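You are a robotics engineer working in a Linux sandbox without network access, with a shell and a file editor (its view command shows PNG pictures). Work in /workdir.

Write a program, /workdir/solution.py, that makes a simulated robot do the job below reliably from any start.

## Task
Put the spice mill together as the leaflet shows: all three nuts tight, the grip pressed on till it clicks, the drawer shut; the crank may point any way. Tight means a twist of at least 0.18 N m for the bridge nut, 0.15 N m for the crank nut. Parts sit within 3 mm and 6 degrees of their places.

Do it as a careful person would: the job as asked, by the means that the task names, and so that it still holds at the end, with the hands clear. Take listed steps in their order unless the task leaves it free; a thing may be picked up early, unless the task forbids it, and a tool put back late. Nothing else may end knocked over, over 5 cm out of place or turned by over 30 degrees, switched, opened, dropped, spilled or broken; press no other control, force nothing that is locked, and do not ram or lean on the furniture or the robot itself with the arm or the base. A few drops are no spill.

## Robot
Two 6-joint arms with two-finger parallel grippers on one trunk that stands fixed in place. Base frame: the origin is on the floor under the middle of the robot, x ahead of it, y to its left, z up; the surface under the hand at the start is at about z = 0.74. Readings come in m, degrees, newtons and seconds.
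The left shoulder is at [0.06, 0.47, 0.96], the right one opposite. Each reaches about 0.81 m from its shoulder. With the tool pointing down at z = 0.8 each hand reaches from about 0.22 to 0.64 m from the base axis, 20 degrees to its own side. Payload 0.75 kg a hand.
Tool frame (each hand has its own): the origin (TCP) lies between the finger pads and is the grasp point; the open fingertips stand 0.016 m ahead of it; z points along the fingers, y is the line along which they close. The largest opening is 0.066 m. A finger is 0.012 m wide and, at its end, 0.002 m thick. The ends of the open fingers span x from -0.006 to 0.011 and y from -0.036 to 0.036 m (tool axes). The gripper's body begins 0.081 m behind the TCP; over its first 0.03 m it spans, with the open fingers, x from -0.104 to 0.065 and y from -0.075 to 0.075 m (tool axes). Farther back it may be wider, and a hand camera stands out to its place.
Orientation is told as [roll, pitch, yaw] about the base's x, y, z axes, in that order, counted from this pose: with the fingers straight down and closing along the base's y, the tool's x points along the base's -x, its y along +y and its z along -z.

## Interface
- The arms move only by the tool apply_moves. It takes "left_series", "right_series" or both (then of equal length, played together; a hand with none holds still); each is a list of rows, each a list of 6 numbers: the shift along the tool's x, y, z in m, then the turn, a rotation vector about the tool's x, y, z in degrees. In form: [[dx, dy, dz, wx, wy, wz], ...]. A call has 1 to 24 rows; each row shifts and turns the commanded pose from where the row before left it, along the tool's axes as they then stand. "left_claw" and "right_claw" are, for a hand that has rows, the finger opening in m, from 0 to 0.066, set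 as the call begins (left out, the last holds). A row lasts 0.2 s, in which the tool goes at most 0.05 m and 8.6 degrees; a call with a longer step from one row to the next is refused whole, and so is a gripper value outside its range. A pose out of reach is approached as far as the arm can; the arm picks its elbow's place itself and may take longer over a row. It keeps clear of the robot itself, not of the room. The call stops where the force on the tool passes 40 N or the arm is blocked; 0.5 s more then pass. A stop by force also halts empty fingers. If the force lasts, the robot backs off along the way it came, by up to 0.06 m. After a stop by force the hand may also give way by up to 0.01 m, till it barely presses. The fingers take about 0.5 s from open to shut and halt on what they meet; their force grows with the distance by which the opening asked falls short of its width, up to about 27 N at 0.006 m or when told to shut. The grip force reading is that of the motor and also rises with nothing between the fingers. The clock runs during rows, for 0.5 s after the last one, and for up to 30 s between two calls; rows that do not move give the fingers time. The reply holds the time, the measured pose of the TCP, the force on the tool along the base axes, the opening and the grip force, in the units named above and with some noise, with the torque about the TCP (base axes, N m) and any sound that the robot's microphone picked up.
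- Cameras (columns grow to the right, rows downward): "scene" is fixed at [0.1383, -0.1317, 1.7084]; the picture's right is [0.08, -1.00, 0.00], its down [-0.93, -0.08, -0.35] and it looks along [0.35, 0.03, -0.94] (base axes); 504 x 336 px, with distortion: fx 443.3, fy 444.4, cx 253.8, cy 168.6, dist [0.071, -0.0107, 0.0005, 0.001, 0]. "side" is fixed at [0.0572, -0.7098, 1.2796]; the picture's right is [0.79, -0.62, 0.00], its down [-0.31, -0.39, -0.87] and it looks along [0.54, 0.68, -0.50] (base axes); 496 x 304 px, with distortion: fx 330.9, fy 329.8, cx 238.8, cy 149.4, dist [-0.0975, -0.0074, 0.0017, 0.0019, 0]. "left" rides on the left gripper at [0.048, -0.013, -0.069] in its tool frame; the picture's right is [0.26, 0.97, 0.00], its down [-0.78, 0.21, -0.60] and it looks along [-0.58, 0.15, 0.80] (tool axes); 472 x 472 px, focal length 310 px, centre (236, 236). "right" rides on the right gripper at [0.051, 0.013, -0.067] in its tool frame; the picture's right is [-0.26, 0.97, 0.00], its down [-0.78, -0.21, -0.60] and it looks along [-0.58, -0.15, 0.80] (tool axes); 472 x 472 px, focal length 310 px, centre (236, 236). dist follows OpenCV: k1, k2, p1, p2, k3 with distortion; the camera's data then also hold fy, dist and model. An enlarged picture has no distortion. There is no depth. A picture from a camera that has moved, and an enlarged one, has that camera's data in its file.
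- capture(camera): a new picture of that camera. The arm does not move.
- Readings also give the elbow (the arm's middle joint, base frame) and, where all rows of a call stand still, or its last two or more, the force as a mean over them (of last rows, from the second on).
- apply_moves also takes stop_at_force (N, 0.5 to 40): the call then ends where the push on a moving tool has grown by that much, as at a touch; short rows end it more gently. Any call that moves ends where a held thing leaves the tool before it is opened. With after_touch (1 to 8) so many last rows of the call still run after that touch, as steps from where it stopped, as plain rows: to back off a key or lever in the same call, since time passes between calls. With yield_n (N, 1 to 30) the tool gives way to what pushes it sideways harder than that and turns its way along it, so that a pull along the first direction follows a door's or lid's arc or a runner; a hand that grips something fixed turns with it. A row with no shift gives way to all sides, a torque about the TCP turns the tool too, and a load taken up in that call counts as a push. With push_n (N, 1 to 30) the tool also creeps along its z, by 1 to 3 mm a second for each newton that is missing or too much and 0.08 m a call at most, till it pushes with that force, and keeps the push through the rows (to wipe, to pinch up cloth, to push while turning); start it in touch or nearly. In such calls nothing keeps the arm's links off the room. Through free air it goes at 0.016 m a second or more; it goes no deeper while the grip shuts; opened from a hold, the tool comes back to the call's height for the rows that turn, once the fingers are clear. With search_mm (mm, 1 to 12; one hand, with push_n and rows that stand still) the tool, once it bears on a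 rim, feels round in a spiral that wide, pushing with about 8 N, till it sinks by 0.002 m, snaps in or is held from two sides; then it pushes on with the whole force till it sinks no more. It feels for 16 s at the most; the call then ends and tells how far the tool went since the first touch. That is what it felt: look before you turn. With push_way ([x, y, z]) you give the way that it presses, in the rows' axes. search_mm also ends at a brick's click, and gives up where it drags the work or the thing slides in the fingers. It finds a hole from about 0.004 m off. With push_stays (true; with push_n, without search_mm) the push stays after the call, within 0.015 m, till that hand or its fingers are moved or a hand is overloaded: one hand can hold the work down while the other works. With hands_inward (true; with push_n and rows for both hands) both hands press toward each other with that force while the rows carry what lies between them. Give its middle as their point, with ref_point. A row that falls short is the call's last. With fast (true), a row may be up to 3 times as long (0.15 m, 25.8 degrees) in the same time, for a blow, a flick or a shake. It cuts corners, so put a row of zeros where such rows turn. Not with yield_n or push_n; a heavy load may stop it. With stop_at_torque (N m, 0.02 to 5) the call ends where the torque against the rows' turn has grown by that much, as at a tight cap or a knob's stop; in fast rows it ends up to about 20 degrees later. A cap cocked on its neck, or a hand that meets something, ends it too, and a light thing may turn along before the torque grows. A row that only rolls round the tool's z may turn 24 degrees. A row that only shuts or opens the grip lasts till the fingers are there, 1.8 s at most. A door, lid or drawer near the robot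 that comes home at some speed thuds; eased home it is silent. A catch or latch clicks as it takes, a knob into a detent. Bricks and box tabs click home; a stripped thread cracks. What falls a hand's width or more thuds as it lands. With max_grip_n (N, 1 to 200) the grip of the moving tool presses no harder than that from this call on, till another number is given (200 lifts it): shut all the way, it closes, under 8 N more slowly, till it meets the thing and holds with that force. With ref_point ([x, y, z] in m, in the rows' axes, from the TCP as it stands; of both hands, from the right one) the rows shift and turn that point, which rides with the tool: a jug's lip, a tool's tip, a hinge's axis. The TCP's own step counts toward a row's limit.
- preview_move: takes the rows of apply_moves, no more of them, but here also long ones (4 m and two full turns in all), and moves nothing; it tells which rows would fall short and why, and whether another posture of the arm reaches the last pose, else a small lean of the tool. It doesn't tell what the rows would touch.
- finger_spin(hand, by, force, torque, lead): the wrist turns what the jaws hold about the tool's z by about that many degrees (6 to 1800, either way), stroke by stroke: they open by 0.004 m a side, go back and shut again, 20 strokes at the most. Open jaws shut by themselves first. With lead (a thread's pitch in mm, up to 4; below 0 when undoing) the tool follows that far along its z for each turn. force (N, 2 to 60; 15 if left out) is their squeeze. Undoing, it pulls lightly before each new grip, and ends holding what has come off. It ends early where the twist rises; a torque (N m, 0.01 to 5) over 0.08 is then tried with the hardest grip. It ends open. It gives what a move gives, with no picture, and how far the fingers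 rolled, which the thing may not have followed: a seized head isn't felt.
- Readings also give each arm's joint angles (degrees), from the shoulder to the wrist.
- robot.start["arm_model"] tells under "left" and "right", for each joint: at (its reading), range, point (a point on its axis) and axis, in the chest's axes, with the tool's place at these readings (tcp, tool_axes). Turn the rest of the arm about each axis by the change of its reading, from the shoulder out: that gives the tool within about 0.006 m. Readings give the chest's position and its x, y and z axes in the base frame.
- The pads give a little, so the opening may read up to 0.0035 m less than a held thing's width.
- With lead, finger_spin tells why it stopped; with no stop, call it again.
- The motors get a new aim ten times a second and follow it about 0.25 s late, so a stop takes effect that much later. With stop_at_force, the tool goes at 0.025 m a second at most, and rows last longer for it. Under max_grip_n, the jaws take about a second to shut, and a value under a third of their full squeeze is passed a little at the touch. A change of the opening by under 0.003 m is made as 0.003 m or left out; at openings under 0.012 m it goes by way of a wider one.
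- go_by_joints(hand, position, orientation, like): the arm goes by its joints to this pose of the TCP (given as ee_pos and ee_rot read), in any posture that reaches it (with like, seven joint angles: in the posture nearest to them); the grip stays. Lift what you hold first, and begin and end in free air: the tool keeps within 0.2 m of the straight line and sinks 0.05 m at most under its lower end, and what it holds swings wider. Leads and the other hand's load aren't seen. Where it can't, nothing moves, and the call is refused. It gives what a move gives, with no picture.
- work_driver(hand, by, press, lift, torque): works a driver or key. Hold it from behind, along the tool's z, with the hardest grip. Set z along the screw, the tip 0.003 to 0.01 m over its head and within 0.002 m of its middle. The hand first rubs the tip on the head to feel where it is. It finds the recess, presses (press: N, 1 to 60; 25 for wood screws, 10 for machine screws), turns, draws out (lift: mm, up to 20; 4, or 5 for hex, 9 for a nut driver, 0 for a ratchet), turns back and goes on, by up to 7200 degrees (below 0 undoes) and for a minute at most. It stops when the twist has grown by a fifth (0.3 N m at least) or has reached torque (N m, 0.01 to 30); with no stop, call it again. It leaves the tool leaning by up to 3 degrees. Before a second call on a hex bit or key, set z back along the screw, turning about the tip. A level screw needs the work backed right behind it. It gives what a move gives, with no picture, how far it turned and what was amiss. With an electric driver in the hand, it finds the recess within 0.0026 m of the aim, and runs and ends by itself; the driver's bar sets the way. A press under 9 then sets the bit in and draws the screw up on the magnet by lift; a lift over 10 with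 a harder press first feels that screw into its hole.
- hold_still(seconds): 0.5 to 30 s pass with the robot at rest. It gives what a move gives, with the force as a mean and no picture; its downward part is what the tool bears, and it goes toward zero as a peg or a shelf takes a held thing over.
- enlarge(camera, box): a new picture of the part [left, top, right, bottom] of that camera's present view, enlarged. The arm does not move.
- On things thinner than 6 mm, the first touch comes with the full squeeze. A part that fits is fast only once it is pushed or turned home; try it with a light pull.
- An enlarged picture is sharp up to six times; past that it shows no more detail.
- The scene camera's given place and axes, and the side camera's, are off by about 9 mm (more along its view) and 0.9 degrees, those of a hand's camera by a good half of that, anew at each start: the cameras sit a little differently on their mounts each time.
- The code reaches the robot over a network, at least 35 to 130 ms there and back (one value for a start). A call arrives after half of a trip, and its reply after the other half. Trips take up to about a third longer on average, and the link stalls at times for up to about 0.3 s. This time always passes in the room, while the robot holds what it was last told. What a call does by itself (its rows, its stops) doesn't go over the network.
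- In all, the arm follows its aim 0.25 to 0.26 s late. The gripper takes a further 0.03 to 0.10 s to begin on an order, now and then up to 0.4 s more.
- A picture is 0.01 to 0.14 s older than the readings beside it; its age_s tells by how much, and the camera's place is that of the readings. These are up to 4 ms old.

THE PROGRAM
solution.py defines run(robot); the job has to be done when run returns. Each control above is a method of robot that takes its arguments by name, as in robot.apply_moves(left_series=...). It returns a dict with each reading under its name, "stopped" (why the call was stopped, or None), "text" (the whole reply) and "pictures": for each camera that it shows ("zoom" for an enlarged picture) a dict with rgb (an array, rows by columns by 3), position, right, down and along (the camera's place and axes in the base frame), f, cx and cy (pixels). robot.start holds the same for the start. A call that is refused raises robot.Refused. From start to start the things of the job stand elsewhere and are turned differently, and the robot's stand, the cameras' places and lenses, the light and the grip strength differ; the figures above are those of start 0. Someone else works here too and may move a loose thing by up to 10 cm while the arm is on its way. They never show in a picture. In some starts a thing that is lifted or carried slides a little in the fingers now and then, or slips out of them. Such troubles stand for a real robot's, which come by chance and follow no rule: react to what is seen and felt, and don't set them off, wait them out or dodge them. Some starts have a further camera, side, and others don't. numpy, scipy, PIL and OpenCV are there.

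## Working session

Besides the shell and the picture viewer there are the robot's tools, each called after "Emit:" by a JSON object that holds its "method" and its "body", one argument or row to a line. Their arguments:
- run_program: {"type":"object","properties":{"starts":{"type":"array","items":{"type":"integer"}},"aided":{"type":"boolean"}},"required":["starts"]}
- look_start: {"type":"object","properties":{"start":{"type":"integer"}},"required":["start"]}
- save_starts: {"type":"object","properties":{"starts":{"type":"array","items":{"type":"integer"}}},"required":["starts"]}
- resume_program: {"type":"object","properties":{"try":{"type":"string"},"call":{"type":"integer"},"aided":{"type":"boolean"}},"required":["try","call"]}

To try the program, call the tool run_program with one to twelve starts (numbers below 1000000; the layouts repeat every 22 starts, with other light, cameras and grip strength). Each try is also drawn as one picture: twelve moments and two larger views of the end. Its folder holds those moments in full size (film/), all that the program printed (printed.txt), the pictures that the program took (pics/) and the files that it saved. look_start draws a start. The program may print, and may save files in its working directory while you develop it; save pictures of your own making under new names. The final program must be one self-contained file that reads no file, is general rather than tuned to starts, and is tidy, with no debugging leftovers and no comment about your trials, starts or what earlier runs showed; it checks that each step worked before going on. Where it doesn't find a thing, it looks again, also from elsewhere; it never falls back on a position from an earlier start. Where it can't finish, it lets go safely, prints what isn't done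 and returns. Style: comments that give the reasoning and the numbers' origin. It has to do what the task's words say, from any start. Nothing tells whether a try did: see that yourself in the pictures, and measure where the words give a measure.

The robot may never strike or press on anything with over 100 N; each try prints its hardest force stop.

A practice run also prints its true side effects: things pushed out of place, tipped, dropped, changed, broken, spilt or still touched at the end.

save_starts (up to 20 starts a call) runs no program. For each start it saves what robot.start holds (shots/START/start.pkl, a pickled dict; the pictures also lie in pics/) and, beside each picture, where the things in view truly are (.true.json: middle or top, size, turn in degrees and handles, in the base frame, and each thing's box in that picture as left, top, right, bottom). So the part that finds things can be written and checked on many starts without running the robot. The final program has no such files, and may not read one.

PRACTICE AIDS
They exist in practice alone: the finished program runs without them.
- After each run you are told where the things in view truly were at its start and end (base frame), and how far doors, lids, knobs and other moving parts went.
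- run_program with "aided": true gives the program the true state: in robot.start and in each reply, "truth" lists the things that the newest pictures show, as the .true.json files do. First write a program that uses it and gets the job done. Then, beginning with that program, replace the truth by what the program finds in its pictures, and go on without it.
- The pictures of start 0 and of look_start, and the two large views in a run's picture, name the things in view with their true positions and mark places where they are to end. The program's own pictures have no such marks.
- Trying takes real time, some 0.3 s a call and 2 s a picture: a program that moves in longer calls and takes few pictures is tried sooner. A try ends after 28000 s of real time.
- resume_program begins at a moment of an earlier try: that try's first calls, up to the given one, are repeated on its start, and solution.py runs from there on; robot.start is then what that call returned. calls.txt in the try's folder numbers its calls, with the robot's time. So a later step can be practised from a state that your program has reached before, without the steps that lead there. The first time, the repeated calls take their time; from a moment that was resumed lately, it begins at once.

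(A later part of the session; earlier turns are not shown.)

```bash
cd /workdir; ls; ls src dev runs; wc -l src/*
```

```text
build.py
dev
mont.py
pics
runs
shots
solution.py
src
start0
dev:
__pycache__
ba0.py
ba1.py
ba2.py
col0.py
det0.py
eng.py
fing0.py
fing1.py
hooks.py
kdata.pkl
kfit0.py
kfit1.py
kin.py
layouts.pkl
lib0.py
millpos.py
od.py
parts0.py
plotlay.py
sol.py
x1.py
x2.py

runs:
002_start17
003_start10
004_start0
005_start0
006_start0
007_start4
008_start1
008_start4
008_start6
009_start4
010_start4
011_start7
012_start0
012_start1
012_start10
012_start2
012_start3
012_start4
012_start5
012_start6
012_start8
012_start9
013_start11
013_start12
013_start13
013_start14
013_start15
013_start16
013_start17
013_start18
013_start19
014_start9
015_start9

src:
00_head.py
10_shapes.py
20_vision.py
30_arm.py
40_plan.py
50_survey.py
60_job.py
70_handle.py
   88 src/00_head.py
  134 src/10_shapes.py
  158 src/20_vision.py
  157 src/30_arm.py
  121 src/40_plan.py
  123 src/50_survey.py
  137 src/60_job.py
  125 src/70_handle.py
 1043 total
```

```bash
cd /workdir; cat src/00_head.py src/10_shapes.py
```

```text
"""Puts the spice mill together with two ViperX arms.

Lengths are in mm and angles in degrees.  Poses are 4 x 4 matrices in the mill's frame: the origin lies on the
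table under the spindle, x points to the mill's back and z up.
"""
import time

import cv2
import numpy as np
from scipy.optimize import least_squares
from scipy.spatial.transform import Rotation


class Trouble(Exception):
    """A step did not work; the text says which."""


# ---------------------------------------------------------------------------------------------------------------
# Poses
# ---------------------------------------------------------------------------------------------------------------

def pose(R=None, p=(0, 0, 0)):
    M = np.eye(4)
    M[:3, 3] = p
    if R is not None:
        M[:3, :3] = R
    return M


def shift(x=0.0, y=0.0, z=0.0):
    return pose(None, (x, y, z))


def turn(axis, angle):
    """The turn about the x (0), y (1) or z (2) axis."""
    c, s = np.cos(np.radians(angle)), np.sin(np.radians(angle))
    i, j = (axis + 1) % 3, (axis + 2) % 3
    M = np.eye(4)
    M[i, i], M[i, j], M[j, i], M[j, j] = c, -s, s, c
    return M


def inv(M):
    return pose(M[:3, :3].T, -M[:3, :3].T @ M[:3, 3])


def apply(M, points):
    return np.asarray(points) @ M[:3, :3].T + M[:3, 3]


def from_vector(v):
    """Six numbers, a shift and a rotation vector, as a pose."""
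    return pose(Rotation.from_rotvec(np.radians(v[3:6])).as_matrix(), v[:3])


def to_vector(M):
    return np.r_[M[:3, 3], np.degrees(Rotation.from_matrix(M[:3, :3]).as_rotvec())]


def gap(A, B):
    """The shift and the turn that lead from pose A to pose B, along the outer axes."""
    return to_vector(pose(B[:3, :3] @ A[:3, :3].T, B[:3, 3] - A[:3, 3]))


def moved(A, v):
    """Pose A shifted, and turned about its own origin, along the outer axes."""
    return pose(from_vector(v)[:3, :3] @ A[:3, :3], A[:3, 3] + v[:3])


def heading(v):
    return np.degrees(np.arctan2(v[1], v[0]))


def wrap(angle, period=360):
    return (angle + period / 2) % period - period / 2


def slant(M):
    """The angle between a pose's z axis and the vertical."""
    return np.degrees(np.arccos(np.clip(M[2, 2], -1, 1)))


def lean(point, azimuth, tilt):
    """The tool at a point, its fingers tilted from straight down toward an azimuth and closing level."""
    return shift(*point) @ turn(2, azimuth) @ turn(1, 180 - tilt)


norm = np.linalg.norm
# ---------------------------------------------------------------------------------------------------------------
# Shapes.  The sizes were measured by fitting these models to close pictures from several sides.
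# ---------------------------------------------------------------------------------------------------------------

def circle(r, n=40, centre=(0, 0)):
    a = np.arange(n) * 2 * np.pi / n
    return np.c_[centre[0] + r * np.cos(a), centre[1] + r * np.sin(a)]


def oblong(x0, x1, y0, y1, r=0, n=4):
    """A rectangle with corners of radius r."""
    if r == 0:
        return np.array([[x1, y1], [x0, y1], [x0, y0], [x1, y0]], float)
    centres = ((x1 - r, y1 - r), (x0 + r, y1 - r), (x0 + r, y0 + r), (x1 - r, y0 + r))
    arcs = [np.radians(90 * k + np.linspace(0, 90, n + 1)) for k in range(4)]
    return np.vstack([np.c_[x + r * np.cos(a), y + r * np.sin(a)] for (x, y), a in zip(centres, arcs)])


def star(outer, inner, n=48):
    """An outline with six lobes."""
    a = np.arange(n) * 2 * np.pi / n
    r = (outer + inner) / 2 + (outer - inner) / 2 * np.cos(6 * a)
    return np.c_[r * np.cos(a), r * np.sin(a)]


def level(outline, z):
    return np.c_[outline, np.full(len(outline), z)]


def prism(outline, z0, z1):
    middle = np.tile(outline.mean(0), (len(outline), 1))
    return np.array([level(middle, z0), level(outline, z0), level(outline, z1), level(middle, z1)])


def lathe(profile, n=40, centre=(0, 0)):
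    return np.array([level(circle(r, n, centre), z) for r, z in profile])


class Shape:
    """A surface of lofts (stacks of outlines), with rims: further outlines that are seen from above."""

    def __init__(self, lofts, rims=()):
        points, quads, edges, sides = [], [], [], []
        n_points = n_quads = 0
        for loft in lofts:
            k, n, _ = loft.shape
            i = n_points + np.arange(k * n).reshape(k, n)
            j = np.roll(i, -1, 1)
            face = n_quads + np.arange((k - 1) * n).reshape(k - 1, n)
            points.append(loft.reshape(-1, 3))
            quads.append(np.stack([i[:-1], j[:-1], j[1:], i[1:]], -1).reshape(-1, 4))
            edges += [np.stack(pair, -1).reshape(-1, 2) for pair in ((i[1:-1], j[1:-1]), (i[:-1], i[1:]))]
            sides += [np.stack(pair, -1).reshape(-1, 2)
                      for pair in ((face[:-1], face[1:]), (np.roll(face, 1, 1), face))]
            n_points += k * n
            n_quads += face.size
        quads = np.vstack(quads)
        corner = np.vstack(points)[quads]
        normal = np.cross(corner[:, 2] - corner[:, 0], corner[:, 3] - corner[:, 1])
        normal /= norm(normal, axis=1)[:, None] + 1e-12
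        normals = [normal[np.vstack(sides)]]
        # A bend of over 50 degrees shows as a line even where both of its faces are seen.
        sharp = [(normals[0][:, 0] * normals[0][:, 1]).sum(1) < 0.65]
        for rim in rims:
            i = n_points + np.arange(len(rim))
            points.append(rim)
            edges.append(np.c_[i, np.roll(i, -1)])
            normals.append(np.tile([0, 0, 1.0], (len(rim), 2, 1)))
            sharp.append(np.ones(len(rim), bool))
            n_points += len(rim)
        self.points, self.edges = np.vstack(points), np.vstack(edges)
        self.normals, self.sharp = np.vstack(normals), np.concatenate(sharp)
        self.triangles = np.vstack([quads[:, [0, 1, 2]], quads[:, [0, 2, 3]]])
        self.middle = (self.points.min(0) + self.points.max(0)) / 2
        self.radius = norm(self.points - self.middle, axis=1).max()


PORCH, TOP, STUD_Y, STUD_TIP, RECESS = 7.5, 73.5, 48, 129.7, 62.0     # heights on the mill, and its studs


def mill_shape():
    lofts = [prism(oblong(-48, 48, -60, 60, 6), 58, TOP), prism(oblong(-84, 56, -66, 66, 6), 0, PORCH),
             prism(oblong(-42, 42, 30, 46), PORCH, 42), prism(oblong(-42, 42, -46, -30), PORCH, 42),
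             prism(oblong(-42, 42, -46, 46), 42, 58)]
    rims = [level(circle(21.5), TOP)]
    for side in (-1, 1):
        stud = (0, side * STUD_Y)
        lofts.append(prism(circle(6.1, 6, stud), TOP, TOP + 4.2))
        lofts.append(lathe([(3, TOP + 4.2), (3, STUD_TIP - 1), (2.1, STUD_TIP), (0, STUD_TIP)], 24, stud))
        rims.append(level(circle(3.5, 24, (-72, side * 56.2)), PORCH + 0.5))
    return Shape(lofts, rims)


def drawer_shape():
    """The origin is under the middle of the box; the knob is toward -x."""
    outer, inner = oblong(-30, 36, -28, 28), oblong(-30, 32, -24, 24)
    box = np.array([level(outer * 0, 0), level(outer, 0), level(outer, 30), level(inner, 30), level(inner, 4),
                    level(inner * 0, 4)])
    knob = lathe([(4.5, 0), (4.5, 8), (8.6, 10), (8.6, 15), (5.6, 18), (0, 18)], 24)
    return Shape([box, prism(oblong(-36, -30, -29, 29), 0, 30), apply(shift(-36, 0, 15.5) @ turn(1, -90), knob)])


def finger_shapes(grow=0.0):
    """Both fingers when shut, in the tool's frame: wedges that taper to the tip."""
    g = grow
    tip = np.array([[5.6 + g, -g], [5.6 + g, 0.2 + g], [-4.8 - g, 0.2 + g], [-4.8 - g, -g]])
    root = np.array([[15.3 + g, 5 - g if g else 24.7], [15.3 + g, 24.8 + g], [-22.8 - g, 14 + g], [-22.8 - g, 5 - g]])
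    loft = np.array([level(root, -35), level(tip, 16 + g), level(np.tile(tip.mean(0), (4, 1)), 16 + g)])
    return Shape([loft]), Shape([(loft * [1, -1, 1])[:, ::-1]])


GRIP_PROFILE = [(8.1, 0), (8.4, 3), (8.7, 6), (9.9, 9), (10.9, 12), (12, 15), (12.9, 18), (13.4, 21), (13.3, 24),
                (12.3, 27), (9.7, 30), (5.9, 32)]
HOPPER_PROFILE = [(27, 0), (26.7, 5), (24.9, 10), (26.7, 13), (28.4, 16), (30.4, 20), (31.7, 24), (33.1, 28), (34, 34)]

# A part's origin is at the foot of its axis as it stands in the mill; the spindle's is under its cone.
SHAPES = {
    'mill': mill_shape(),
    'block': Shape([prism(oblong(-35, 35, -35, 35, 6), 0, 18)]),
    'drawer': drawer_shape(),
    'spindle': Shape([lathe([(0, -11), (3.5, -11), (3.5, 0), (13, 0), (13, 2), (6.5, 19), (5, 19), (5, 84), (3, 84),
                             (3, 105), (2.1, 106), (0, 106)], 32)]),
    'ring': Shape([lathe([(15, 0), (21, 0), (21, 26), (17, 26), (15, 0)])]),
    'hopper': Shape([lathe([(21.5, 10), (21.5, 0), *HOPPER_PROFILE, (31.4, 34), (26, 20), (21.5, 10)], 48)]),
    'bridge': Shape([prism(oblong(-60, 60, -12, 12, 11, 6), 0, 14)],
                    [level(circle(r, 24, (x, 0)), 14) for r, x in ((3.7, -STUD_Y), (5.5, 0), (3.7, STUD_Y))]),
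    'nut': Shape([lathe([(0, 0), (7, 0), (7, 4), (13, 4), (13, 16), (0, 16)])], [level(circle(3.5, 24), 16)]),
    'crank': Shape([prism(circle(11), 0, 11.5), prism(oblong(8, 79, -7, 7, 6.5), 0, 9.5),
                    prism(circle(3.1, 24, (70, 0)), 9.5, 24.5)], [level(circle(3.4, 24), 11.5)]),
    'cap': Shape([prism(circle(7), 0, 4), np.array([level(star(*r), z) for r, z in (
        ((0, 0), 4), ((12.5, 10.7), 4), ((12.5, 10.7), 15), ((9.7, 8.3), 18), ((0, 0), 18))])]),
    'grip': Shape([lathe([(0, 0), *GRIP_PROFILE, (0, 33)], 32)]),
}
FINGERS, FINGER_MASKS = finger_shapes(), finger_shapes(0.8)
```

```bash
cd /workdir; cat src/20_vision.py src/30_arm.py
```

```text
# ---------------------------------------------------------------------------------------------------------------
# Seeing: a shape's edges are drawn into a picture and its pose is moved till they lie on the picture's edges
# ---------------------------------------------------------------------------------------------------------------

def camera_pose(picture):
    u, _, vt = np.linalg.svd(np.array([picture['right'], picture['down'], picture['along']]).T)
    return pose(u @ vt, np.asarray(picture['position']) * 1e3)


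class View:
    """A picture without distortion, with the camera's pose and the things (shape, pose) that block its sight."""

    def __init__(self, picture, camera, blockers=()):
        self.rgb, self.camera, self.blockers = picture['rgb'], camera, list(blockers)
        self.f, self.centre = picture['f'], np.array([picture['cx'], picture['cy']]) - 0.5
        self.image = cv2.GaussianBlur(self.rgb.astype(np.float32), (0, 0), 0.7)
        self.size = np.array(self.rgb.shape[1::-1])
        self.maps = {}

    def pixels(self, points):
        p = apply(inv(self.camera), points)
        return self.centre + self.f * p[..., :2] / np.maximum(p[..., 2:], 1)

    def hidden(self, points, things):
        """Which points lie over 1 mm behind a face of one of the things."""
        eye = self.camera[:3, 3]
        distance = norm(points - eye, axis=1)[:, None]
        rays = ((points - eye) / distance).astype(np.float32)
        hidden = np.zeros(len(points), bool)
        for shape, M in things:
            near = norm(np.cross(rays, apply(M, shape.middle) - eye), axis=1) < shape.radius
            if near.any():
                t = (apply(M, shape.points) - eye)[shape.triangles]
                volume = (np.cross(t[:, 0], t[:, 1]) * t[:, 2]).sum(1)
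                t, volume = t[volume < -1e-3], volume[volume < -1e-3, None]
                a, b, c = (rays[near] @ (np.cross(t[:, i - 2], t[:, i - 1]) / volume).T.astype(np.float32)
                           for i in range(3))
                hidden[near] |= ((a >= 0) & (b >= 0) & (c >= 0) & ((a + b + c) * (distance[near] - 1) > 1)).any(1)
        return hidden

    def outline(self, shape, M, others=(), spacing=5):
        """Points a few pixels apart on the edges that are in sight, and the edges' normals in the picture."""
        a, b = shape.points[shape.edges[:, 0]], shape.points[shape.edges[:, 1]]
        facing = ((apply(inv(M), self.camera[:3, 3]) - a)[:, None] * shape.normals).sum(2) > 0
        keep = (facing[:, 0] != facing[:, 1]) | (shape.sharp & facing[:, 0])
        a, b = apply(M, a[keep]), apply(M, b[keep])
        keep = np.minimum(*((p - self.camera[:3, 3]) @ self.camera[:3, 2] for p in (a, b))) > 5
        a, b = a[keep], b[keep]
        along = self.pixels(b) - self.pixels(a)
        length = np.minimum(norm(along, axis=1), 1500)
        total = np.r_[0, np.cumsum(length)]
        at = np.arange(spacing / 2, total[-1], spacing)
        e = np.searchsorted(total, at, side='right') - 1
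        points = a[e] + (b[e] - a[e]) * ((at - total[e]) / length[e])[:, None]
        u = self.pixels(points)
        keep = ((u > 3) & (u < self.size - 4)).all(1)
        keep[keep] = ~self.hidden(points[keep], [(shape, M), *others, *self.blockers])
        along = along[e[keep]] / norm(along[e[keep]], axis=1)[:, None]
        return points[keep], np.c_[along[:, 1], -along[:, 0]]

    def nearest_edges(self, u, normals, reach):
        """How far along each normal the likeliest edge lies, and how clear it is (0 to 1)."""
        steps = np.arange(-reach - 2, reach + 3, dtype=np.float32)
        line = u[:, None] + steps[None, :, None] * normals[:, None]
        colour = 0
        for aside in (-1.2, 0, 1.2):
            at = (line + aside * normals[:, None, ::-1] * [-1, 1]).astype(np.float32)
            colour = colour + cv2.remap(self.image, at[..., 0], at[..., 1], cv2.INTER_LINEAR,
                                        borderMode=cv2.BORDER_REPLICATE) / 3
        change = colour[:, 2:] - colour[:, :-2]
        grey = change.mean(2, keepdims=True)
        # A change of hue counts for more than one of brightness, which shadows also make.
        strength = np.sqrt(grey[..., 0] ** 2 + 3 * ((change - grey) ** 2).sum(2))
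        before, here, after = strength[:, :-2], strength[:, 1:-1], strength[:, 2:]
        peak = (here >= before) & (here > after)
        offset = steps[2:-2] + np.where(peak, 0.5 * (before - after) / np.minimum(before - 2 * here + after, -1e-6), 0)
        contrast = here / (colour[:, 2:-2].mean(2) + 20)
        clear = peak * np.clip((contrast - 0.02) / 0.12, 0, 1) * (1 + np.minimum(contrast, 1)) / 1.3
        best = np.arange(len(u)), (clear * np.exp(-0.5 * (offset / (0.6 * reach)) ** 2)).argmax(1)
        return offset[best], np.minimum(clear[best], 1)

    def edge_maps(self, step):
        """How well an edge of each of eight directions fits at every step-th pixel; 0 on average by chance."""
        if step not in self.maps:
            small = cv2.GaussianBlur(self.image, (0, 0), 0.6 * step)[::step, ::step]
            grey = small.mean(2, keepdims=True)
            channels = np.concatenate([grey, 1.7 * (small - grey)], 2)
            gx, gy = (cv2.Sobel(channels, cv2.CV_32F, *d) / 4 / (grey + 20) for d in ((1, 0), (0, 1)))
            xx, xy, yy = (gx * gx).sum(2), (gx * gy).sum(2), (gy * gy).sum(2)
            strength, angle = np.clip((np.sqrt(xx + yy) - 0.03) / 0.15, 0, 1), 0.5 * np.arctan2(2 * xy, xx - yy)
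            self.maps[step] = np.array([strength * (np.cos(angle - i * np.pi / 8) ** 8 - 0.27) / 0.73
                                        for i in range(8)], np.float32)
        return self.maps[step]

    def slide(self, shape, M, reach, others=(), step=2):
        """Slides a shape across the picture by up to reach (mm).  Gives the best match and the pose there."""
        points, normals = self.outline(shape, M, others, 6)
        if len(points) < 8:
            return 0.0, M
        scale = ((points - self.camera[:3, 3]) @ self.camera[:3, 2]).mean() / self.f
        r = int(reach / scale / step) + 1
        maps = np.pad(self.edge_maps(step), ((0, 0), (r + 1, r + 1), (r + 1, r + 1)))
        match = np.zeros((2 * r + 1, 2 * r + 1), np.float32)
        directions = np.round(np.arctan2(normals[:, 1], normals[:, 0]) / (np.pi / 8)).astype(int) % 8
        for (x, y), i in zip(np.round(self.pixels(points) / step).astype(int) + 1, directions):
            match += maps[i, y:y + 2 * r + 1, x:x + 2 * r + 1]
        y, x = np.unravel_index(match.argmax(), match.shape)
        return match.max() / len(points), shift(*(self.camera[:3, :2] @ [x - r, y - r] * step * scale)) @ M


class Fit:
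    """A pose that was found; the share of the edges that were seen there, their number, and the pose's weight."""

    def __init__(self, M, score, count, weight):
        self.pose, self.score, self.count, self.weight = M, score, count, weight


def fit(sights, start, expected, sigma, frame, others=(), reaches=(10, 6, 4, 3, 2, 2)):
    """Fits one pose to sights: (view, shape, the shape's offset from that pose).

    The pose is held toward the expected one; sigma is its spread along and about the axes of frame.
    """
    M, prior = start, np.diag(1 / np.asarray(sigma, float) ** 2)
    for reach in reaches:
        slopes, offsets, clears = [], [], []
        for view, shape, offset in sights:
            points, normals = view.outline(shape, M @ offset, others)
            if len(points):
                found, clear = view.nearest_edges(view.pixels(points), normals, reach)
                p = apply(inv(view.camera), points)
                slope = np.c_[normals, -(normals * p[:, :2]).sum(1) / p[:, 2]] * view.f / p[:, 2:]
                slope = slope @ view.camera[:3, :3].T @ frame[:3, :3]
                slopes.append(np.c_[slope, np.radians(np.cross(apply(inv(frame), points), slope))])
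                offsets.append(found)
                clears.append(clear)
        if not slopes:
            return Fit(M, 0.0, 0, np.zeros((6, 6)))
        J, found, clear = np.vstack(slopes), np.concatenate(offsets), np.concatenate(clears)
        strayed = to_vector(inv(frame) @ M @ inv(expected) @ frame)
        # A wide search also takes wrong edges, so it is trusted less.
        trust = min(1.0, (3 / reach) ** 2)
        w = clear * trust
        for _ in range(8):
            weight = J.T @ (J * w[:, None])
            step = np.linalg.solve(weight + prior, J.T @ (w * found) - prior @ strayed)
            rest = found - J @ step
            w = clear * trust / (1 + (rest / (0.25 * reach)) ** 2) ** 2
        M = frame @ from_vector(step) @ inv(frame) @ M
    return Fit(M, float((clear * (abs(rest) < 1)).mean()), len(rest), weight)


def locate(view, shape, expected, sigma, frame=None, others=(), guesses=None, reach=None, keep=2):
    """Finds a shape in one view: slides each guess into place, then fits the best of them."""
    frame = pose(None, apply(expected, shape.middle)) if frame is None else frame
    reach = 3 * max(sigma[:3]) if reach is None else reach
    slid = sorted((view.slide(shape, M, reach, others) for M in guesses or [expected]), key=lambda s: -s[0])
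    fits = [fit([(view, shape, np.eye(4))], M, expected, sigma, frame, others) for _, M in slid[:keep]]
    return max(fits, key=lambda f: f.score)
# ---------------------------------------------------------------------------------------------------------------
# The arms.  The links' lengths and the joints' ranges are those of robot.start["arm_model"].
# ---------------------------------------------------------------------------------------------------------------

SHOULDERS = {'left': np.array([60, 470, 960.0]), 'right': np.array([60, -470, 960.0])}
UPPER_ARM, ELBOW_KINK, FOREARM, HAND = np.hypot(60, 300), np.degrees(np.arctan2(60, 300)), 300, 200
# The ranges less a margin for sag and corrections; elbow and wrist also keep away from straight.
LOWEST, HIGHEST = np.array([-120, -95, 28, -150, 14, -168]), np.array([120, 67, 165, 150, 122, 168])
OPEN = 66


def forward(q, side):
    """The pose that the robot reads at joint angles q, in its base frame."""
    return (shift(*SHOULDERS[side]) @ turn(2, q[0]) @ turn(1, q[1]) @ shift(60, 0, 300) @ turn(1, q[2])
            @ shift(z=FOREARM) @ turn(2, q[3]) @ turn(1, q[4]) @ turn(2, q[5]) @ shift(z=HAND))


def inverse(M, side):
    """The joint angles for such a pose, elbow up; the elbow is straight where the pose is out of reach."""
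    wrist = M[:3, 3] - HAND * M[:3, 2] - SHOULDERS[side]
    bend = np.arccos(np.clip((wrist @ wrist - UPPER_ARM ** 2 - FOREARM ** 2) / (2 * UPPER_ARM * FOREARM), -1, 1))
    q1, q3 = heading(wrist), np.degrees(bend) + ELBOW_KINK
    q2 = (heading((wrist[2], norm(wrist[:2]))) - ELBOW_KINK
          - heading((UPPER_ARM + FOREARM * np.cos(bend), FOREARM * np.sin(bend))))
    W = (turn(2, q1) @ turn(1, q2 + q3)).T @ pose(M[:3, :3])
    return np.array([q1, q2, q3, heading(W[:2, 2]), slant(W), heading((-W[2, 0], W[2, 1]))])


class Arm:
    """One arm with its gripper and camera.

    The true tool pose is base @ forward(read angles + offsets) @ tool; calibration finds all three.  Moves are
    always counted from the pose that is read, so whatever the last move fell short by is made up in the next.
    """

    def __init__(self, robot, side):
        self.robot, self.side = robot, side
        self.base, self.offsets, self.tool = np.eye(4), np.zeros(6), np.eye(4)
        self.held = None
        self.take(robot.start)
        self.mount = inv(self.reading) @ camera_pose(robot.start['pictures'][side])
        self.eye = self.mount
        self.lens = robot.start['pictures'][side]

    def take(self, reply):
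        R = Rotation.from_euler('xyz', reply[self.side + '_ee_rot'], degrees=True).as_matrix() @ np.diag([-1, 1, -1])
        self.reading = pose(R, np.array(reply[self.side + '_ee_pos']) * 1e3)
        self.width = reply[self.side + '_gripper_width'] * 1e3
        self.force = np.array(reply[self.side + '_ft_force'], float)
        self.torque = np.array(reply[self.side + '_wrist_torque'], float)
        self.reply = reply

    def pose_at(self, q):
        return self.base @ forward(q + self.offsets, self.side) @ self.tool

    def joints_for(self, P):
        return inverse(inv(self.base) @ P @ inv(self.tool), self.side) - self.offsets

    @property
    def joints(self):
        return inverse(self.reading, self.side)

    @property
    def pose(self):
        return self.pose_at(self.joints)

    @property
    def shoulder(self):
        return apply(self.base, SHOULDERS[self.side])

    def margin(self, P):
        """How many degrees the joints have to spare at a pose."""
        q = self.joints_for(P)
        return min((q - LOWEST).min(), (HIGHEST - q).min())

    def play(self, readings, claw=None, **options):
        """Moves through poses as the robot would read them.  Tells whether the move ran to its end."""
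        for first in range(0, len(readings), 24):
            last, rows = self.reading, []
            for M in readings[first:first + 24]:
                row = to_vector(inv(last) @ M)
                # What the arm lags by comes on top of the first row, which must stay within a row's limits.
                row /= max(1, norm(row[:3]) / 48, norm(row[3:]) / 8.4)
                rows.append([float(v) for v in (*row[:3] / 1e3, *row[3:])])
                last = last @ from_vector(row)
            order = {self.side + '_series': rows, **options}
            if claw is not None:
                order[self.side + '_claw'] = float(np.clip(claw, 0, OPEN)) / 1e3
            self.take(self.robot.apply_moves(**order))
            if self.reply['stopped']:
                return False
        return True

    def follow(self, poses, claw=None, **options):
        return self.play([forward(self.joints_for(P), self.side) for P in poses], claw, **options)

    def line(self, P, step=12.0, claw=None, **options):
        """Goes straight to a pose in rows of about step."""
        start = self.pose
        way = gap(start, P)
        n = int(max(norm(way[:3]) / step, norm(way[3:]) / min(step, 6))) + 1
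        return self.follow([moved(start, way * (i + 1) / n) for i in range(n)], claw, **options)

    def swing(self, q, claw=None):
        """Goes to joint angles, turning all joints evenly; it starts and ends softly."""
        start = self.joints
        probe = [forward(start + (q - start) * t, self.side) for t in np.linspace(0, 1, 9)]
        ways = np.array([gap(a, b) for a, b in zip(probe, probe[1:])])
        n = int(8 * max(norm(ways[:, :3], axis=1).max() / 40, norm(ways[:, 3:], axis=1).max() / 7)) + 3
        speed = np.r_[0.3, np.ones(n - 2), 0.3]
        return self.play([forward(start + (q - start) * t, self.side) for t in np.cumsum(speed) / speed.sum()], claw)

    def jaws(self, width, **options):
        self.play([self.reading] * 2, width, **options)

    def settle(self, P, within=0.4, above=1.0, tries=10):
        """Creeps to a pose through the joints' friction.  It nears the height from above, where the lag is least."""
        for _ in range(tries):
            way = gap(self.pose, P)
            if norm(way[:2]) < within and abs(way[2]) < above and norm(way[3:]) < 0.7:
                return True
            way[2] *= 0.7 if way[2] < 0 else 1
            self.line(moved(self.pose, way), 1.5)
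        return False

    def fingers(self, tool, shapes=FINGER_MASKS):
        return [(shape, tool @ shift(y=side * self.width / 2)) for shape, side in zip(shapes, (1, -1))]

    def look(self, at=None, size=None):
        """A view from the hand's camera; with a point, enlarged to about size (mm) around it."""
        if at is None:
            picture = self.robot.capture(camera=self.side)['pictures'][self.side]
        else:
            whole = View(self.lens, self.pose @ self.eye)
            half = np.clip(0.5 * size * whole.f / norm(at - whole.camera[:3, 3]), 45, whole.size.min() / 2)
            u = np.clip(whole.pixels(at), half, whole.size - half)
            box = [int(v) for v in (*(u - half), *(u + half))]
            picture = self.robot.enlarge(camera=self.side, box=box)['pictures']['zoom']
        self.reading = camera_pose(picture) @ inv(self.mount)
        view = View(picture, self.pose @ self.eye, self.fingers(self.pose))
        view.joints = self.joints
        return view

    def find_eye(self):
        """Finds how the camera really sits on the hand, from the fingers' outlines at three openings."""
        sights = []
        for width in (26, 45, OPEN):
            self.jaws(width)
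            view = self.look()
            view.camera, view.blockers = self.mount, []
            sights += [(view, shape, offset) for shape, offset in self.fingers(np.eye(4), FINGERS)]
        # The mount is off by up to 10 mm, mostly along the view, and by about half a degree.
        fits = [fit(sights, shift(*self.mount[:3, 2] * depth), np.eye(4), (3, 3, 6, 0.4, 0.4, 0.4), self.mount,
                    reaches=(30, 20, 14, 10, 6, 4, 3, 2, 2)) for depth in (-9, -3, 3, 9)]
        best = max(fits, key=lambda f: f.score)
        self.eye = inv(best.pose) @ self.mount
        return best.score
```

```bash
cd /workdir; cat src/40_plan.py src/50_survey.py
```

```text
# ---------------------------------------------------------------------------------------------------------------
# Room: what the hand must keep clear of, and the grasps
# ---------------------------------------------------------------------------------------------------------------

def post(r, z0, z1, x=0, y=0):
    return x - r, x + r, y - r, y + r, z0, z1, r


# Boxes (x0, x1, y0, y1, z0, z1, radius of the upright edges) that enclose each thing.
SOLIDS = {
    'mill': [(-84, 56, -66, 66, 0, PORCH, 6), (-42, 42, -46, 46, 0, TOP, 0), (-48, 48, -60, 60, 58, TOP, 6),
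             *(post(r, TOP, z, y=y) for y in (-STUD_Y, STUD_Y) for r, z in ((3, STUD_TIP), (6, TOP + 4)))],
    'block': [(-35, 35, -35, 35, 0, 18, 6)],
    'drawer': [(-36, 36, -29, 29, 0, 31, 0), (-54, -36, -9, 9, 7, 24, 3)],
    'spindle': [post(13, 0, 10), post(5, -11, 106)],
    'ring': [post(21, 0, 26)],
    'hopper': [post(34, 17, 34), post(29, 0, 17)],
    'bridge': [(-60, 60, -12, 12, 0, 14, 11)],
    'nut': [post(13, 0, 16)],
    'crank': [post(11, 0, 11.5), (0, 79, -7, 7, 0, 9.5, 6), post(3, 0, 24.5, x=70)],
    'cap': [post(12.5, 0, 18)],
    'grip': [post(13.4, 9, 33), post(10, 0, 9)],
    # The leaflet stands on the y axis and leans back toward +x.
    'leaflet': [(0, 200, -212, 212, 0, 90, 0), (20, 200, -212, 212, 0, 180, 0), (40, 200, -212, 212, 0, 270, 0)],
}


def grid(x0, x1, y0, y1, z0, z1, step):
    """Points on the faces of a box."""
    axes = [np.linspace(a, b, int((b - a) / step) + 2) for a, b in ((x0, x1), (y0, y1), (z0, z1))]
    points = np.stack(np.meshgrid(*axes), -1).reshape(-1, 3)
    return points[((points == (x0, y0, z0)) | (points == (x1, y1, z1))).any(1)]


def finger_points():
    """Points on the finger at +y when shut; its sections are (z, x0, x1, y0, y1)."""
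    sections = np.array([(-81, -25, 25, 5, 26), (-55, -32, 32, 5, 27), (-35, -23, 16, 4, 25), (16, -5, 6, 0, 2)])
    rows = [[np.interp(z, sections[:, 0], column) for column in sections.T[1:]] + [z, z]
            for z in np.linspace(-81, 16, 17)]
    return np.unique(np.vstack([grid(*row, 7) for row in rows]), axis=0)


FINGER_POINTS = finger_points()
# The fingers' rail, the hand's camera, the wrist, and the large camera mount.
HAND_POINTS = np.vstack([grid(-24, 24, -76, 76, -107, -80, 10), grid(25, 66, -24, 24, -92, -66, 10),
                         grid(-34, 34, -28, 28, -215, -107, 14), grid(-110, -34, -34, 34, -152, -103, 14)])


class Thing:
    def __init__(self, kind, M):
        self.kind, self.pose, self.shape = kind, M, SHAPES.get(kind)

    @property
    def middle(self):
        return apply(self.pose, self.shape.middle)


class Room:
    """The table and some things on it."""

    def __init__(self, things):
        self.boxes = []
        for thing in things:
            for *bounds, r in SOLIDS[thing.kind]:
                low, high = np.array(bounds[::2], float), np.array(bounds[1::2], float)
                self.boxes.append((inv(thing.pose @ shift(*(low + high) / 2)), (high - low) / 2 - (r, r, 0), r))

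    def distance(self, points, limit=30.0):
        """The least distance from some points to the things, up to a limit."""
        middle = (points.min(0) + points.max(0)) / 2
        radius = norm(points - middle, axis=1).max()
        for frame, half, r in self.boxes:
            if norm(np.maximum(abs(apply(frame, middle)) - half, 0)) - r - radius < limit:
                d = abs(apply(frame, points)) - half
                flat = np.hypot(*np.maximum(d[:, :2], 0).T) + np.minimum(d[:, :2].max(1), 0) - r
                both = np.hypot(np.maximum(flat, 0), np.maximum(d[:, 2], 0)) + np.minimum(np.maximum(flat, d[:, 2]), 0)
                limit = min(limit, both.min())
        return limit

    def clearance(self, P, opening):
        """How near the hand comes to anything.  Only the fingertips are let near the table."""
        finger = FINGER_POINTS + (0, opening / 2, 0)
        fingers, hand = apply(P, np.vstack([finger, finger * (1, -1, 1)])), apply(P, HAND_POINTS)
        return min(self.distance(fingers), self.distance(hand) - 2, hand[:, 2].min() - 2, 8 * fingers[:, 2].min())


class Grasp:
    """The tool's pose on a part, the part's width there, the opening to come with, and how little it is liked."""

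    def __init__(self, M, width, opening, cost):
        self.pose, self.width, self.opening, self.cost = M, width, opening, cost


PAD = 9         # how far ahead of the TCP the fingers bear on a part: they taper, and meet it near their tips
TILTS = (10, 20, 30, 38, 45, 52)


def pinch(point, azimuth, tilt, width, cost=0.0, spare=16):
    return Grasp(lean(point, azimuth, tilt) @ shift(z=-PAD), width, min(width + spare, OPEN), cost + abs(tilt - 25) / 30)


def grasps_for(kind):
    if kind == 'drawer':
        return [pinch((-22, 0, 16), 0, tilt, 58) for tilt in TILTS]
    if kind == 'spindle':
        return [pinch((0, 0, 66), 0, tilt, 10, spare=24) for tilt in TILTS]
    if kind == 'ring':
        return [pinch((0, 0, 21), 0, tilt, 42) for tilt in TILTS]
    if kind == 'hopper':
        # Wider than the jaws open, it is taken by its wall, which flares by 14 degrees near the rim.
        return [Grasp(shift(0, side * 31.6, 29) @ turn(0, -side * 14) @ lean((0, 0, 0), 0, tilt) @ shift(z=-PAD - 1),
                      3, 22, tilt / 30) for side in (1, -1) for tilt in (0, *TILTS)]
    if kind == 'bridge':
        return [pinch((x, 0, 10), 0, tilt, 24, abs(x) / 30) for x in (0, -20, 20) for tilt in TILTS]
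    if kind == 'nut':
        return [pinch((0, 0, 11), 0, tilt, 26) for tilt in TILTS]
    if kind == 'cap':
        return [pinch((0, 0, 11), 0, tilt, 25) for tilt in TILTS]
    if kind == 'crank':
        return [pinch((24, 0, 9), azimuth, tilt, 14) for azimuth in (0, 180) for tilt in TILTS]
    return [pinch((0, 0, 22), 0, tilt, 26.8, -abs(tilt - 25) / 30 + abs(tilt - 45) / 30) for tilt in (30, 45, 60, 75)]
# ---------------------------------------------------------------------------------------------------------------
# Searching a whole picture: colour proposes places, the edge fit confirms them
# ---------------------------------------------------------------------------------------------------------------

TABLE_Z = 740
# The mat around the mill, as far as the job's things can lie on it: x and y in the mill's frame.
WORK_AREA = (-260, 260, -440, 470)

# Tints as log(red / green), log(blue / green) and log(brightness), each less the mat's, and their spreads.
# Taken against the mat they hardly depend on the light or the camera.
WOOD, BLACK = ((0.39, -0.28, -0.1), (0.12, 0.14, 0.6)), ((0.13, 0.12, -0.65), (0.09, 0.09, 0.4))
TINTS = {'mill': ((0.41, -0.12, -0.5), (0.12, 0.1, 0.5)), 'block': WOOD, 'drawer': WOOD, 'grip': WOOD,
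         'hopper': ((0.7, -0.63, -0.9), (0.22, 0.35, 0.7)), 'crank': ((1.0, 0.02, -0.3), (0.3, 0.18, 0.7)),
         'nut': ((0.3, -0.75, 0), (0.17, 0.3, 0.8)), 'ring': ((0.1, 0.1, -0.2), (0.09, 0.09, 0.8)),
         'bridge': BLACK, 'cap': BLACK}
# After how many degrees a thing looks the same again, and in what steps its heading is tried.
TURNS = {'mill': (360, 12), 'block': (90, 10), 'drawer': (360, 10), 'bridge': (180, 6), 'crank': (360, 8),
         'grip': (360, 20), 'cap': (60, 20), 'hopper': (1, 1), 'ring': (1, 1), 'nut': (1, 1), 'spindle': (1, 1)}
# How a thing lies on the table.  The grip rests on its bulge and the rim of its narrow end, which tilts it 14 degrees.
RESTS = {kind: np.eye(4) for kind in SHAPES}
RESTS['grip'] = shift(-16, 0, 7.9) @ turn(1, 76)


def overview(robot, corners):
    """One sharp picture without distortion of the scene within some corners (base frame), joined from enlargements."""
    lens = robot.start['pictures']['scene']
    p = apply(inv(camera_pose(lens)), corners)
    p = p[:, :2] / p[:, 2:]
    r2, (k1, k2) = (p ** 2).sum(1, keepdims=True), lens.get('dist', (0, 0))[:2]
    u = p * (1 + k1 * r2 + k2 * r2 ** 2) * lens['f'] + (lens['cx'], lens['cy'])
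    wanted = cv2.convexHull(u.astype(np.float32))
    size = np.array(lens['rgb'].shape[1::-1])
    tile = size // 4                    # four times enlarged, a pixel is about 0.7 mm
    last = np.clip(u.max(0) - tile, 0, size - tile)
    first = np.clip(u.min(0), 0, last)
    counts = np.ceil((last - first) / (tile - 8)).astype(int) + 1
    tiles = []
    for x in np.linspace(first[0], last[0], counts[0]).astype(int):
        for y in np.linspace(first[1], last[1], counts[1]).astype(int):
            if cv2.intersectConvexConvex(wanted, np.float32(oblong(x, x + tile[0], y, y + tile[1])))[0] > 0:
                box = [int(v) for v in (x, y, x + tile[0], y + tile[1])]
                tiles.append(robot.enlarge(camera='scene', box=box)['pictures']['zoom'])
    f = tiles[0]['f']
    spans = np.array([[(np.array(corner) - (t['cx'], t['cy'])) * f / t['f']
                       for corner in ((0, 0), t['rgb'].shape[1::-1])] for t in tiles])
    origin = spans[:, 0].min(0)
    size = tuple(int(v) for v in spans[:, 1].max(0) - origin)
    total, weight = 0, 1e-6
    for t, span in zip(tiles, spans):
        k = f / t['f']
        to_whole = np.c_[np.eye(2) * k, span[0] - origin + (k - 1) / 2]
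        inside = np.pad(np.ones(np.subtract(t['rgb'].shape[:2], 2), np.uint8), 1)
        share = cv2.warpAffine(cv2.distanceTransform(inside, cv2.DIST_C, 3), to_whole, size)[..., None]
        total = total + share * cv2.warpAffine(t['rgb'], to_whole, size, flags=cv2.INTER_CUBIC)
        weight = weight + share
    return dict(tiles[0], rgb=(total / weight).astype(np.uint8), cx=-origin[0], cy=-origin[1])


class Tints:
    """A view's colours as tints against the mat, at half its size."""

    def __init__(self, view, area=WORK_AREA):
        self.view = view
        log = np.log(view.image[::2, ::2] + 4)
        tint = np.stack([log[..., 0] - log[..., 1], log[..., 2] - log[..., 1], log.mean(2)], -1)
        rows, columns = np.indices(tint.shape[:2])
        x, y, _ = np.moveaxis(self.ground(np.stack([columns, rows], -1), 0), -1, 0)
        self.inside = (x > area[0]) & (x < area[1]) & (y > area[2]) & (y < area[3]) & (tint[..., 2] > 2.2)
        green = self.inside & (tint[..., 0] + tint[..., 1] < -0.1)
        self.tint = tint - (np.median(tint[green], 0) if green.any() else 0)
        self.mat = np.exp(-0.5 * ((self.tint[..., :2] / 0.07) ** 2).sum(2))

    def ground(self, u, z):
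        """Where the rays through some pixels meet the height z."""
        view = self.view
        rays = np.concatenate([(2 * u - view.centre) / view.f, np.ones_like(u[..., :1])], -1) @ view.camera[:3, :3].T
        return view.camera[:3, 3] + rays * (z - view.camera[2, 3]) / np.minimum(rays[..., 2:], -1e-3)

    def likeness(self, kind):
        middle, spread = TINTS[kind]
        return np.exp(-0.5 * (((self.tint - middle) / spread) ** 2).sum(2)) * (1 - self.mat)

    def covered(self, things):
        mask = np.zeros(self.mat.shape, np.uint8)
        for shape, M in things:
            for triangle in np.int32(self.view.pixels(apply(M, shape.points)).clip(-9999, 9999) / 2)[shape.triangles]:
                cv2.fillConvexPoly(mask, triangle, 1)
        return mask > 0

    def belief(self, kind, found, others):
        """Rates a fit from 0 to 1: by its edges, the colour within them, and a change of colour outside."""
        likeness, free = self.likeness(kind), ~self.covered([*others, *self.view.blockers])
        whole = self.covered([(SHAPES[kind], found.pose)])
        around = (cv2.dilate(whole.view(np.uint8), np.ones((9, 9))) > 0) & ~whole & free
        if (whole & free).sum() < 0.45 * whole.sum() or not around.any():
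            return 0.0
        inside, outside = likeness[whole & free].mean(), likeness[around].mean()
        return found.score * float(np.clip((inside - outside) / 0.25, 0, 1))

    def search(self, kind, others, sigma, places=4):
        """The likeliest fit of a thing that lies on the table, and the belief in it."""
        shape, view = SHAPES[kind], self.view
        middle = apply(RESTS[kind], shape.middle)
        scale = view.f / 2 / norm(self.ground(view.size / 4, 0) - view.camera[:3, 3])
        blur = np.clip(0.35 * shape.radius * scale, 2, 30)
        likeness = (self.likeness(kind) * self.inside * ~self.covered([*others, *view.blockers])).astype(np.float32)
        blobs = cv2.GaussianBlur(likeness, (0, 0), blur) - cv2.GaussianBlur(likeness, (0, 0), 2.5 * blur)
        best, (period, step) = (0.0, None), TURNS[kind]
        for _ in range(places):
            _, peak, _, u = cv2.minMaxLoc(blobs)
            if peak < 0.02 or best[0] > 0.7:
                break
            cv2.circle(blobs, u, int(3 * blur), 0, -1)
            x, y, _ = self.ground(np.array(u, float), middle[2])
            guesses = [shift(x, y) @ turn(2, a) @ shift(*-middle[:2]) @ RESTS[kind] for a in range(0, period, step)]
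            slid = [view.slide(shape, M, 8 + 0.3 * shape.radius, others) for M in guesses]
            for _, M in sorted(slid, key=lambda s: -s[0])[:2]:
                at = apply(M, shape.middle)
                # Sliding goes across the view; back along the ray, the thing is on the table again.
                M = shift(*(self.ground(view.pixels(at) / 2, middle[2]) - at)) @ M
                found = fit([(view, shape, np.eye(4))], M, M, sigma, pose(None, apply(M, shape.middle)), others)
                best = max(best, (self.belief(kind, found, others), found), key=lambda b: b[0])
        return best
```

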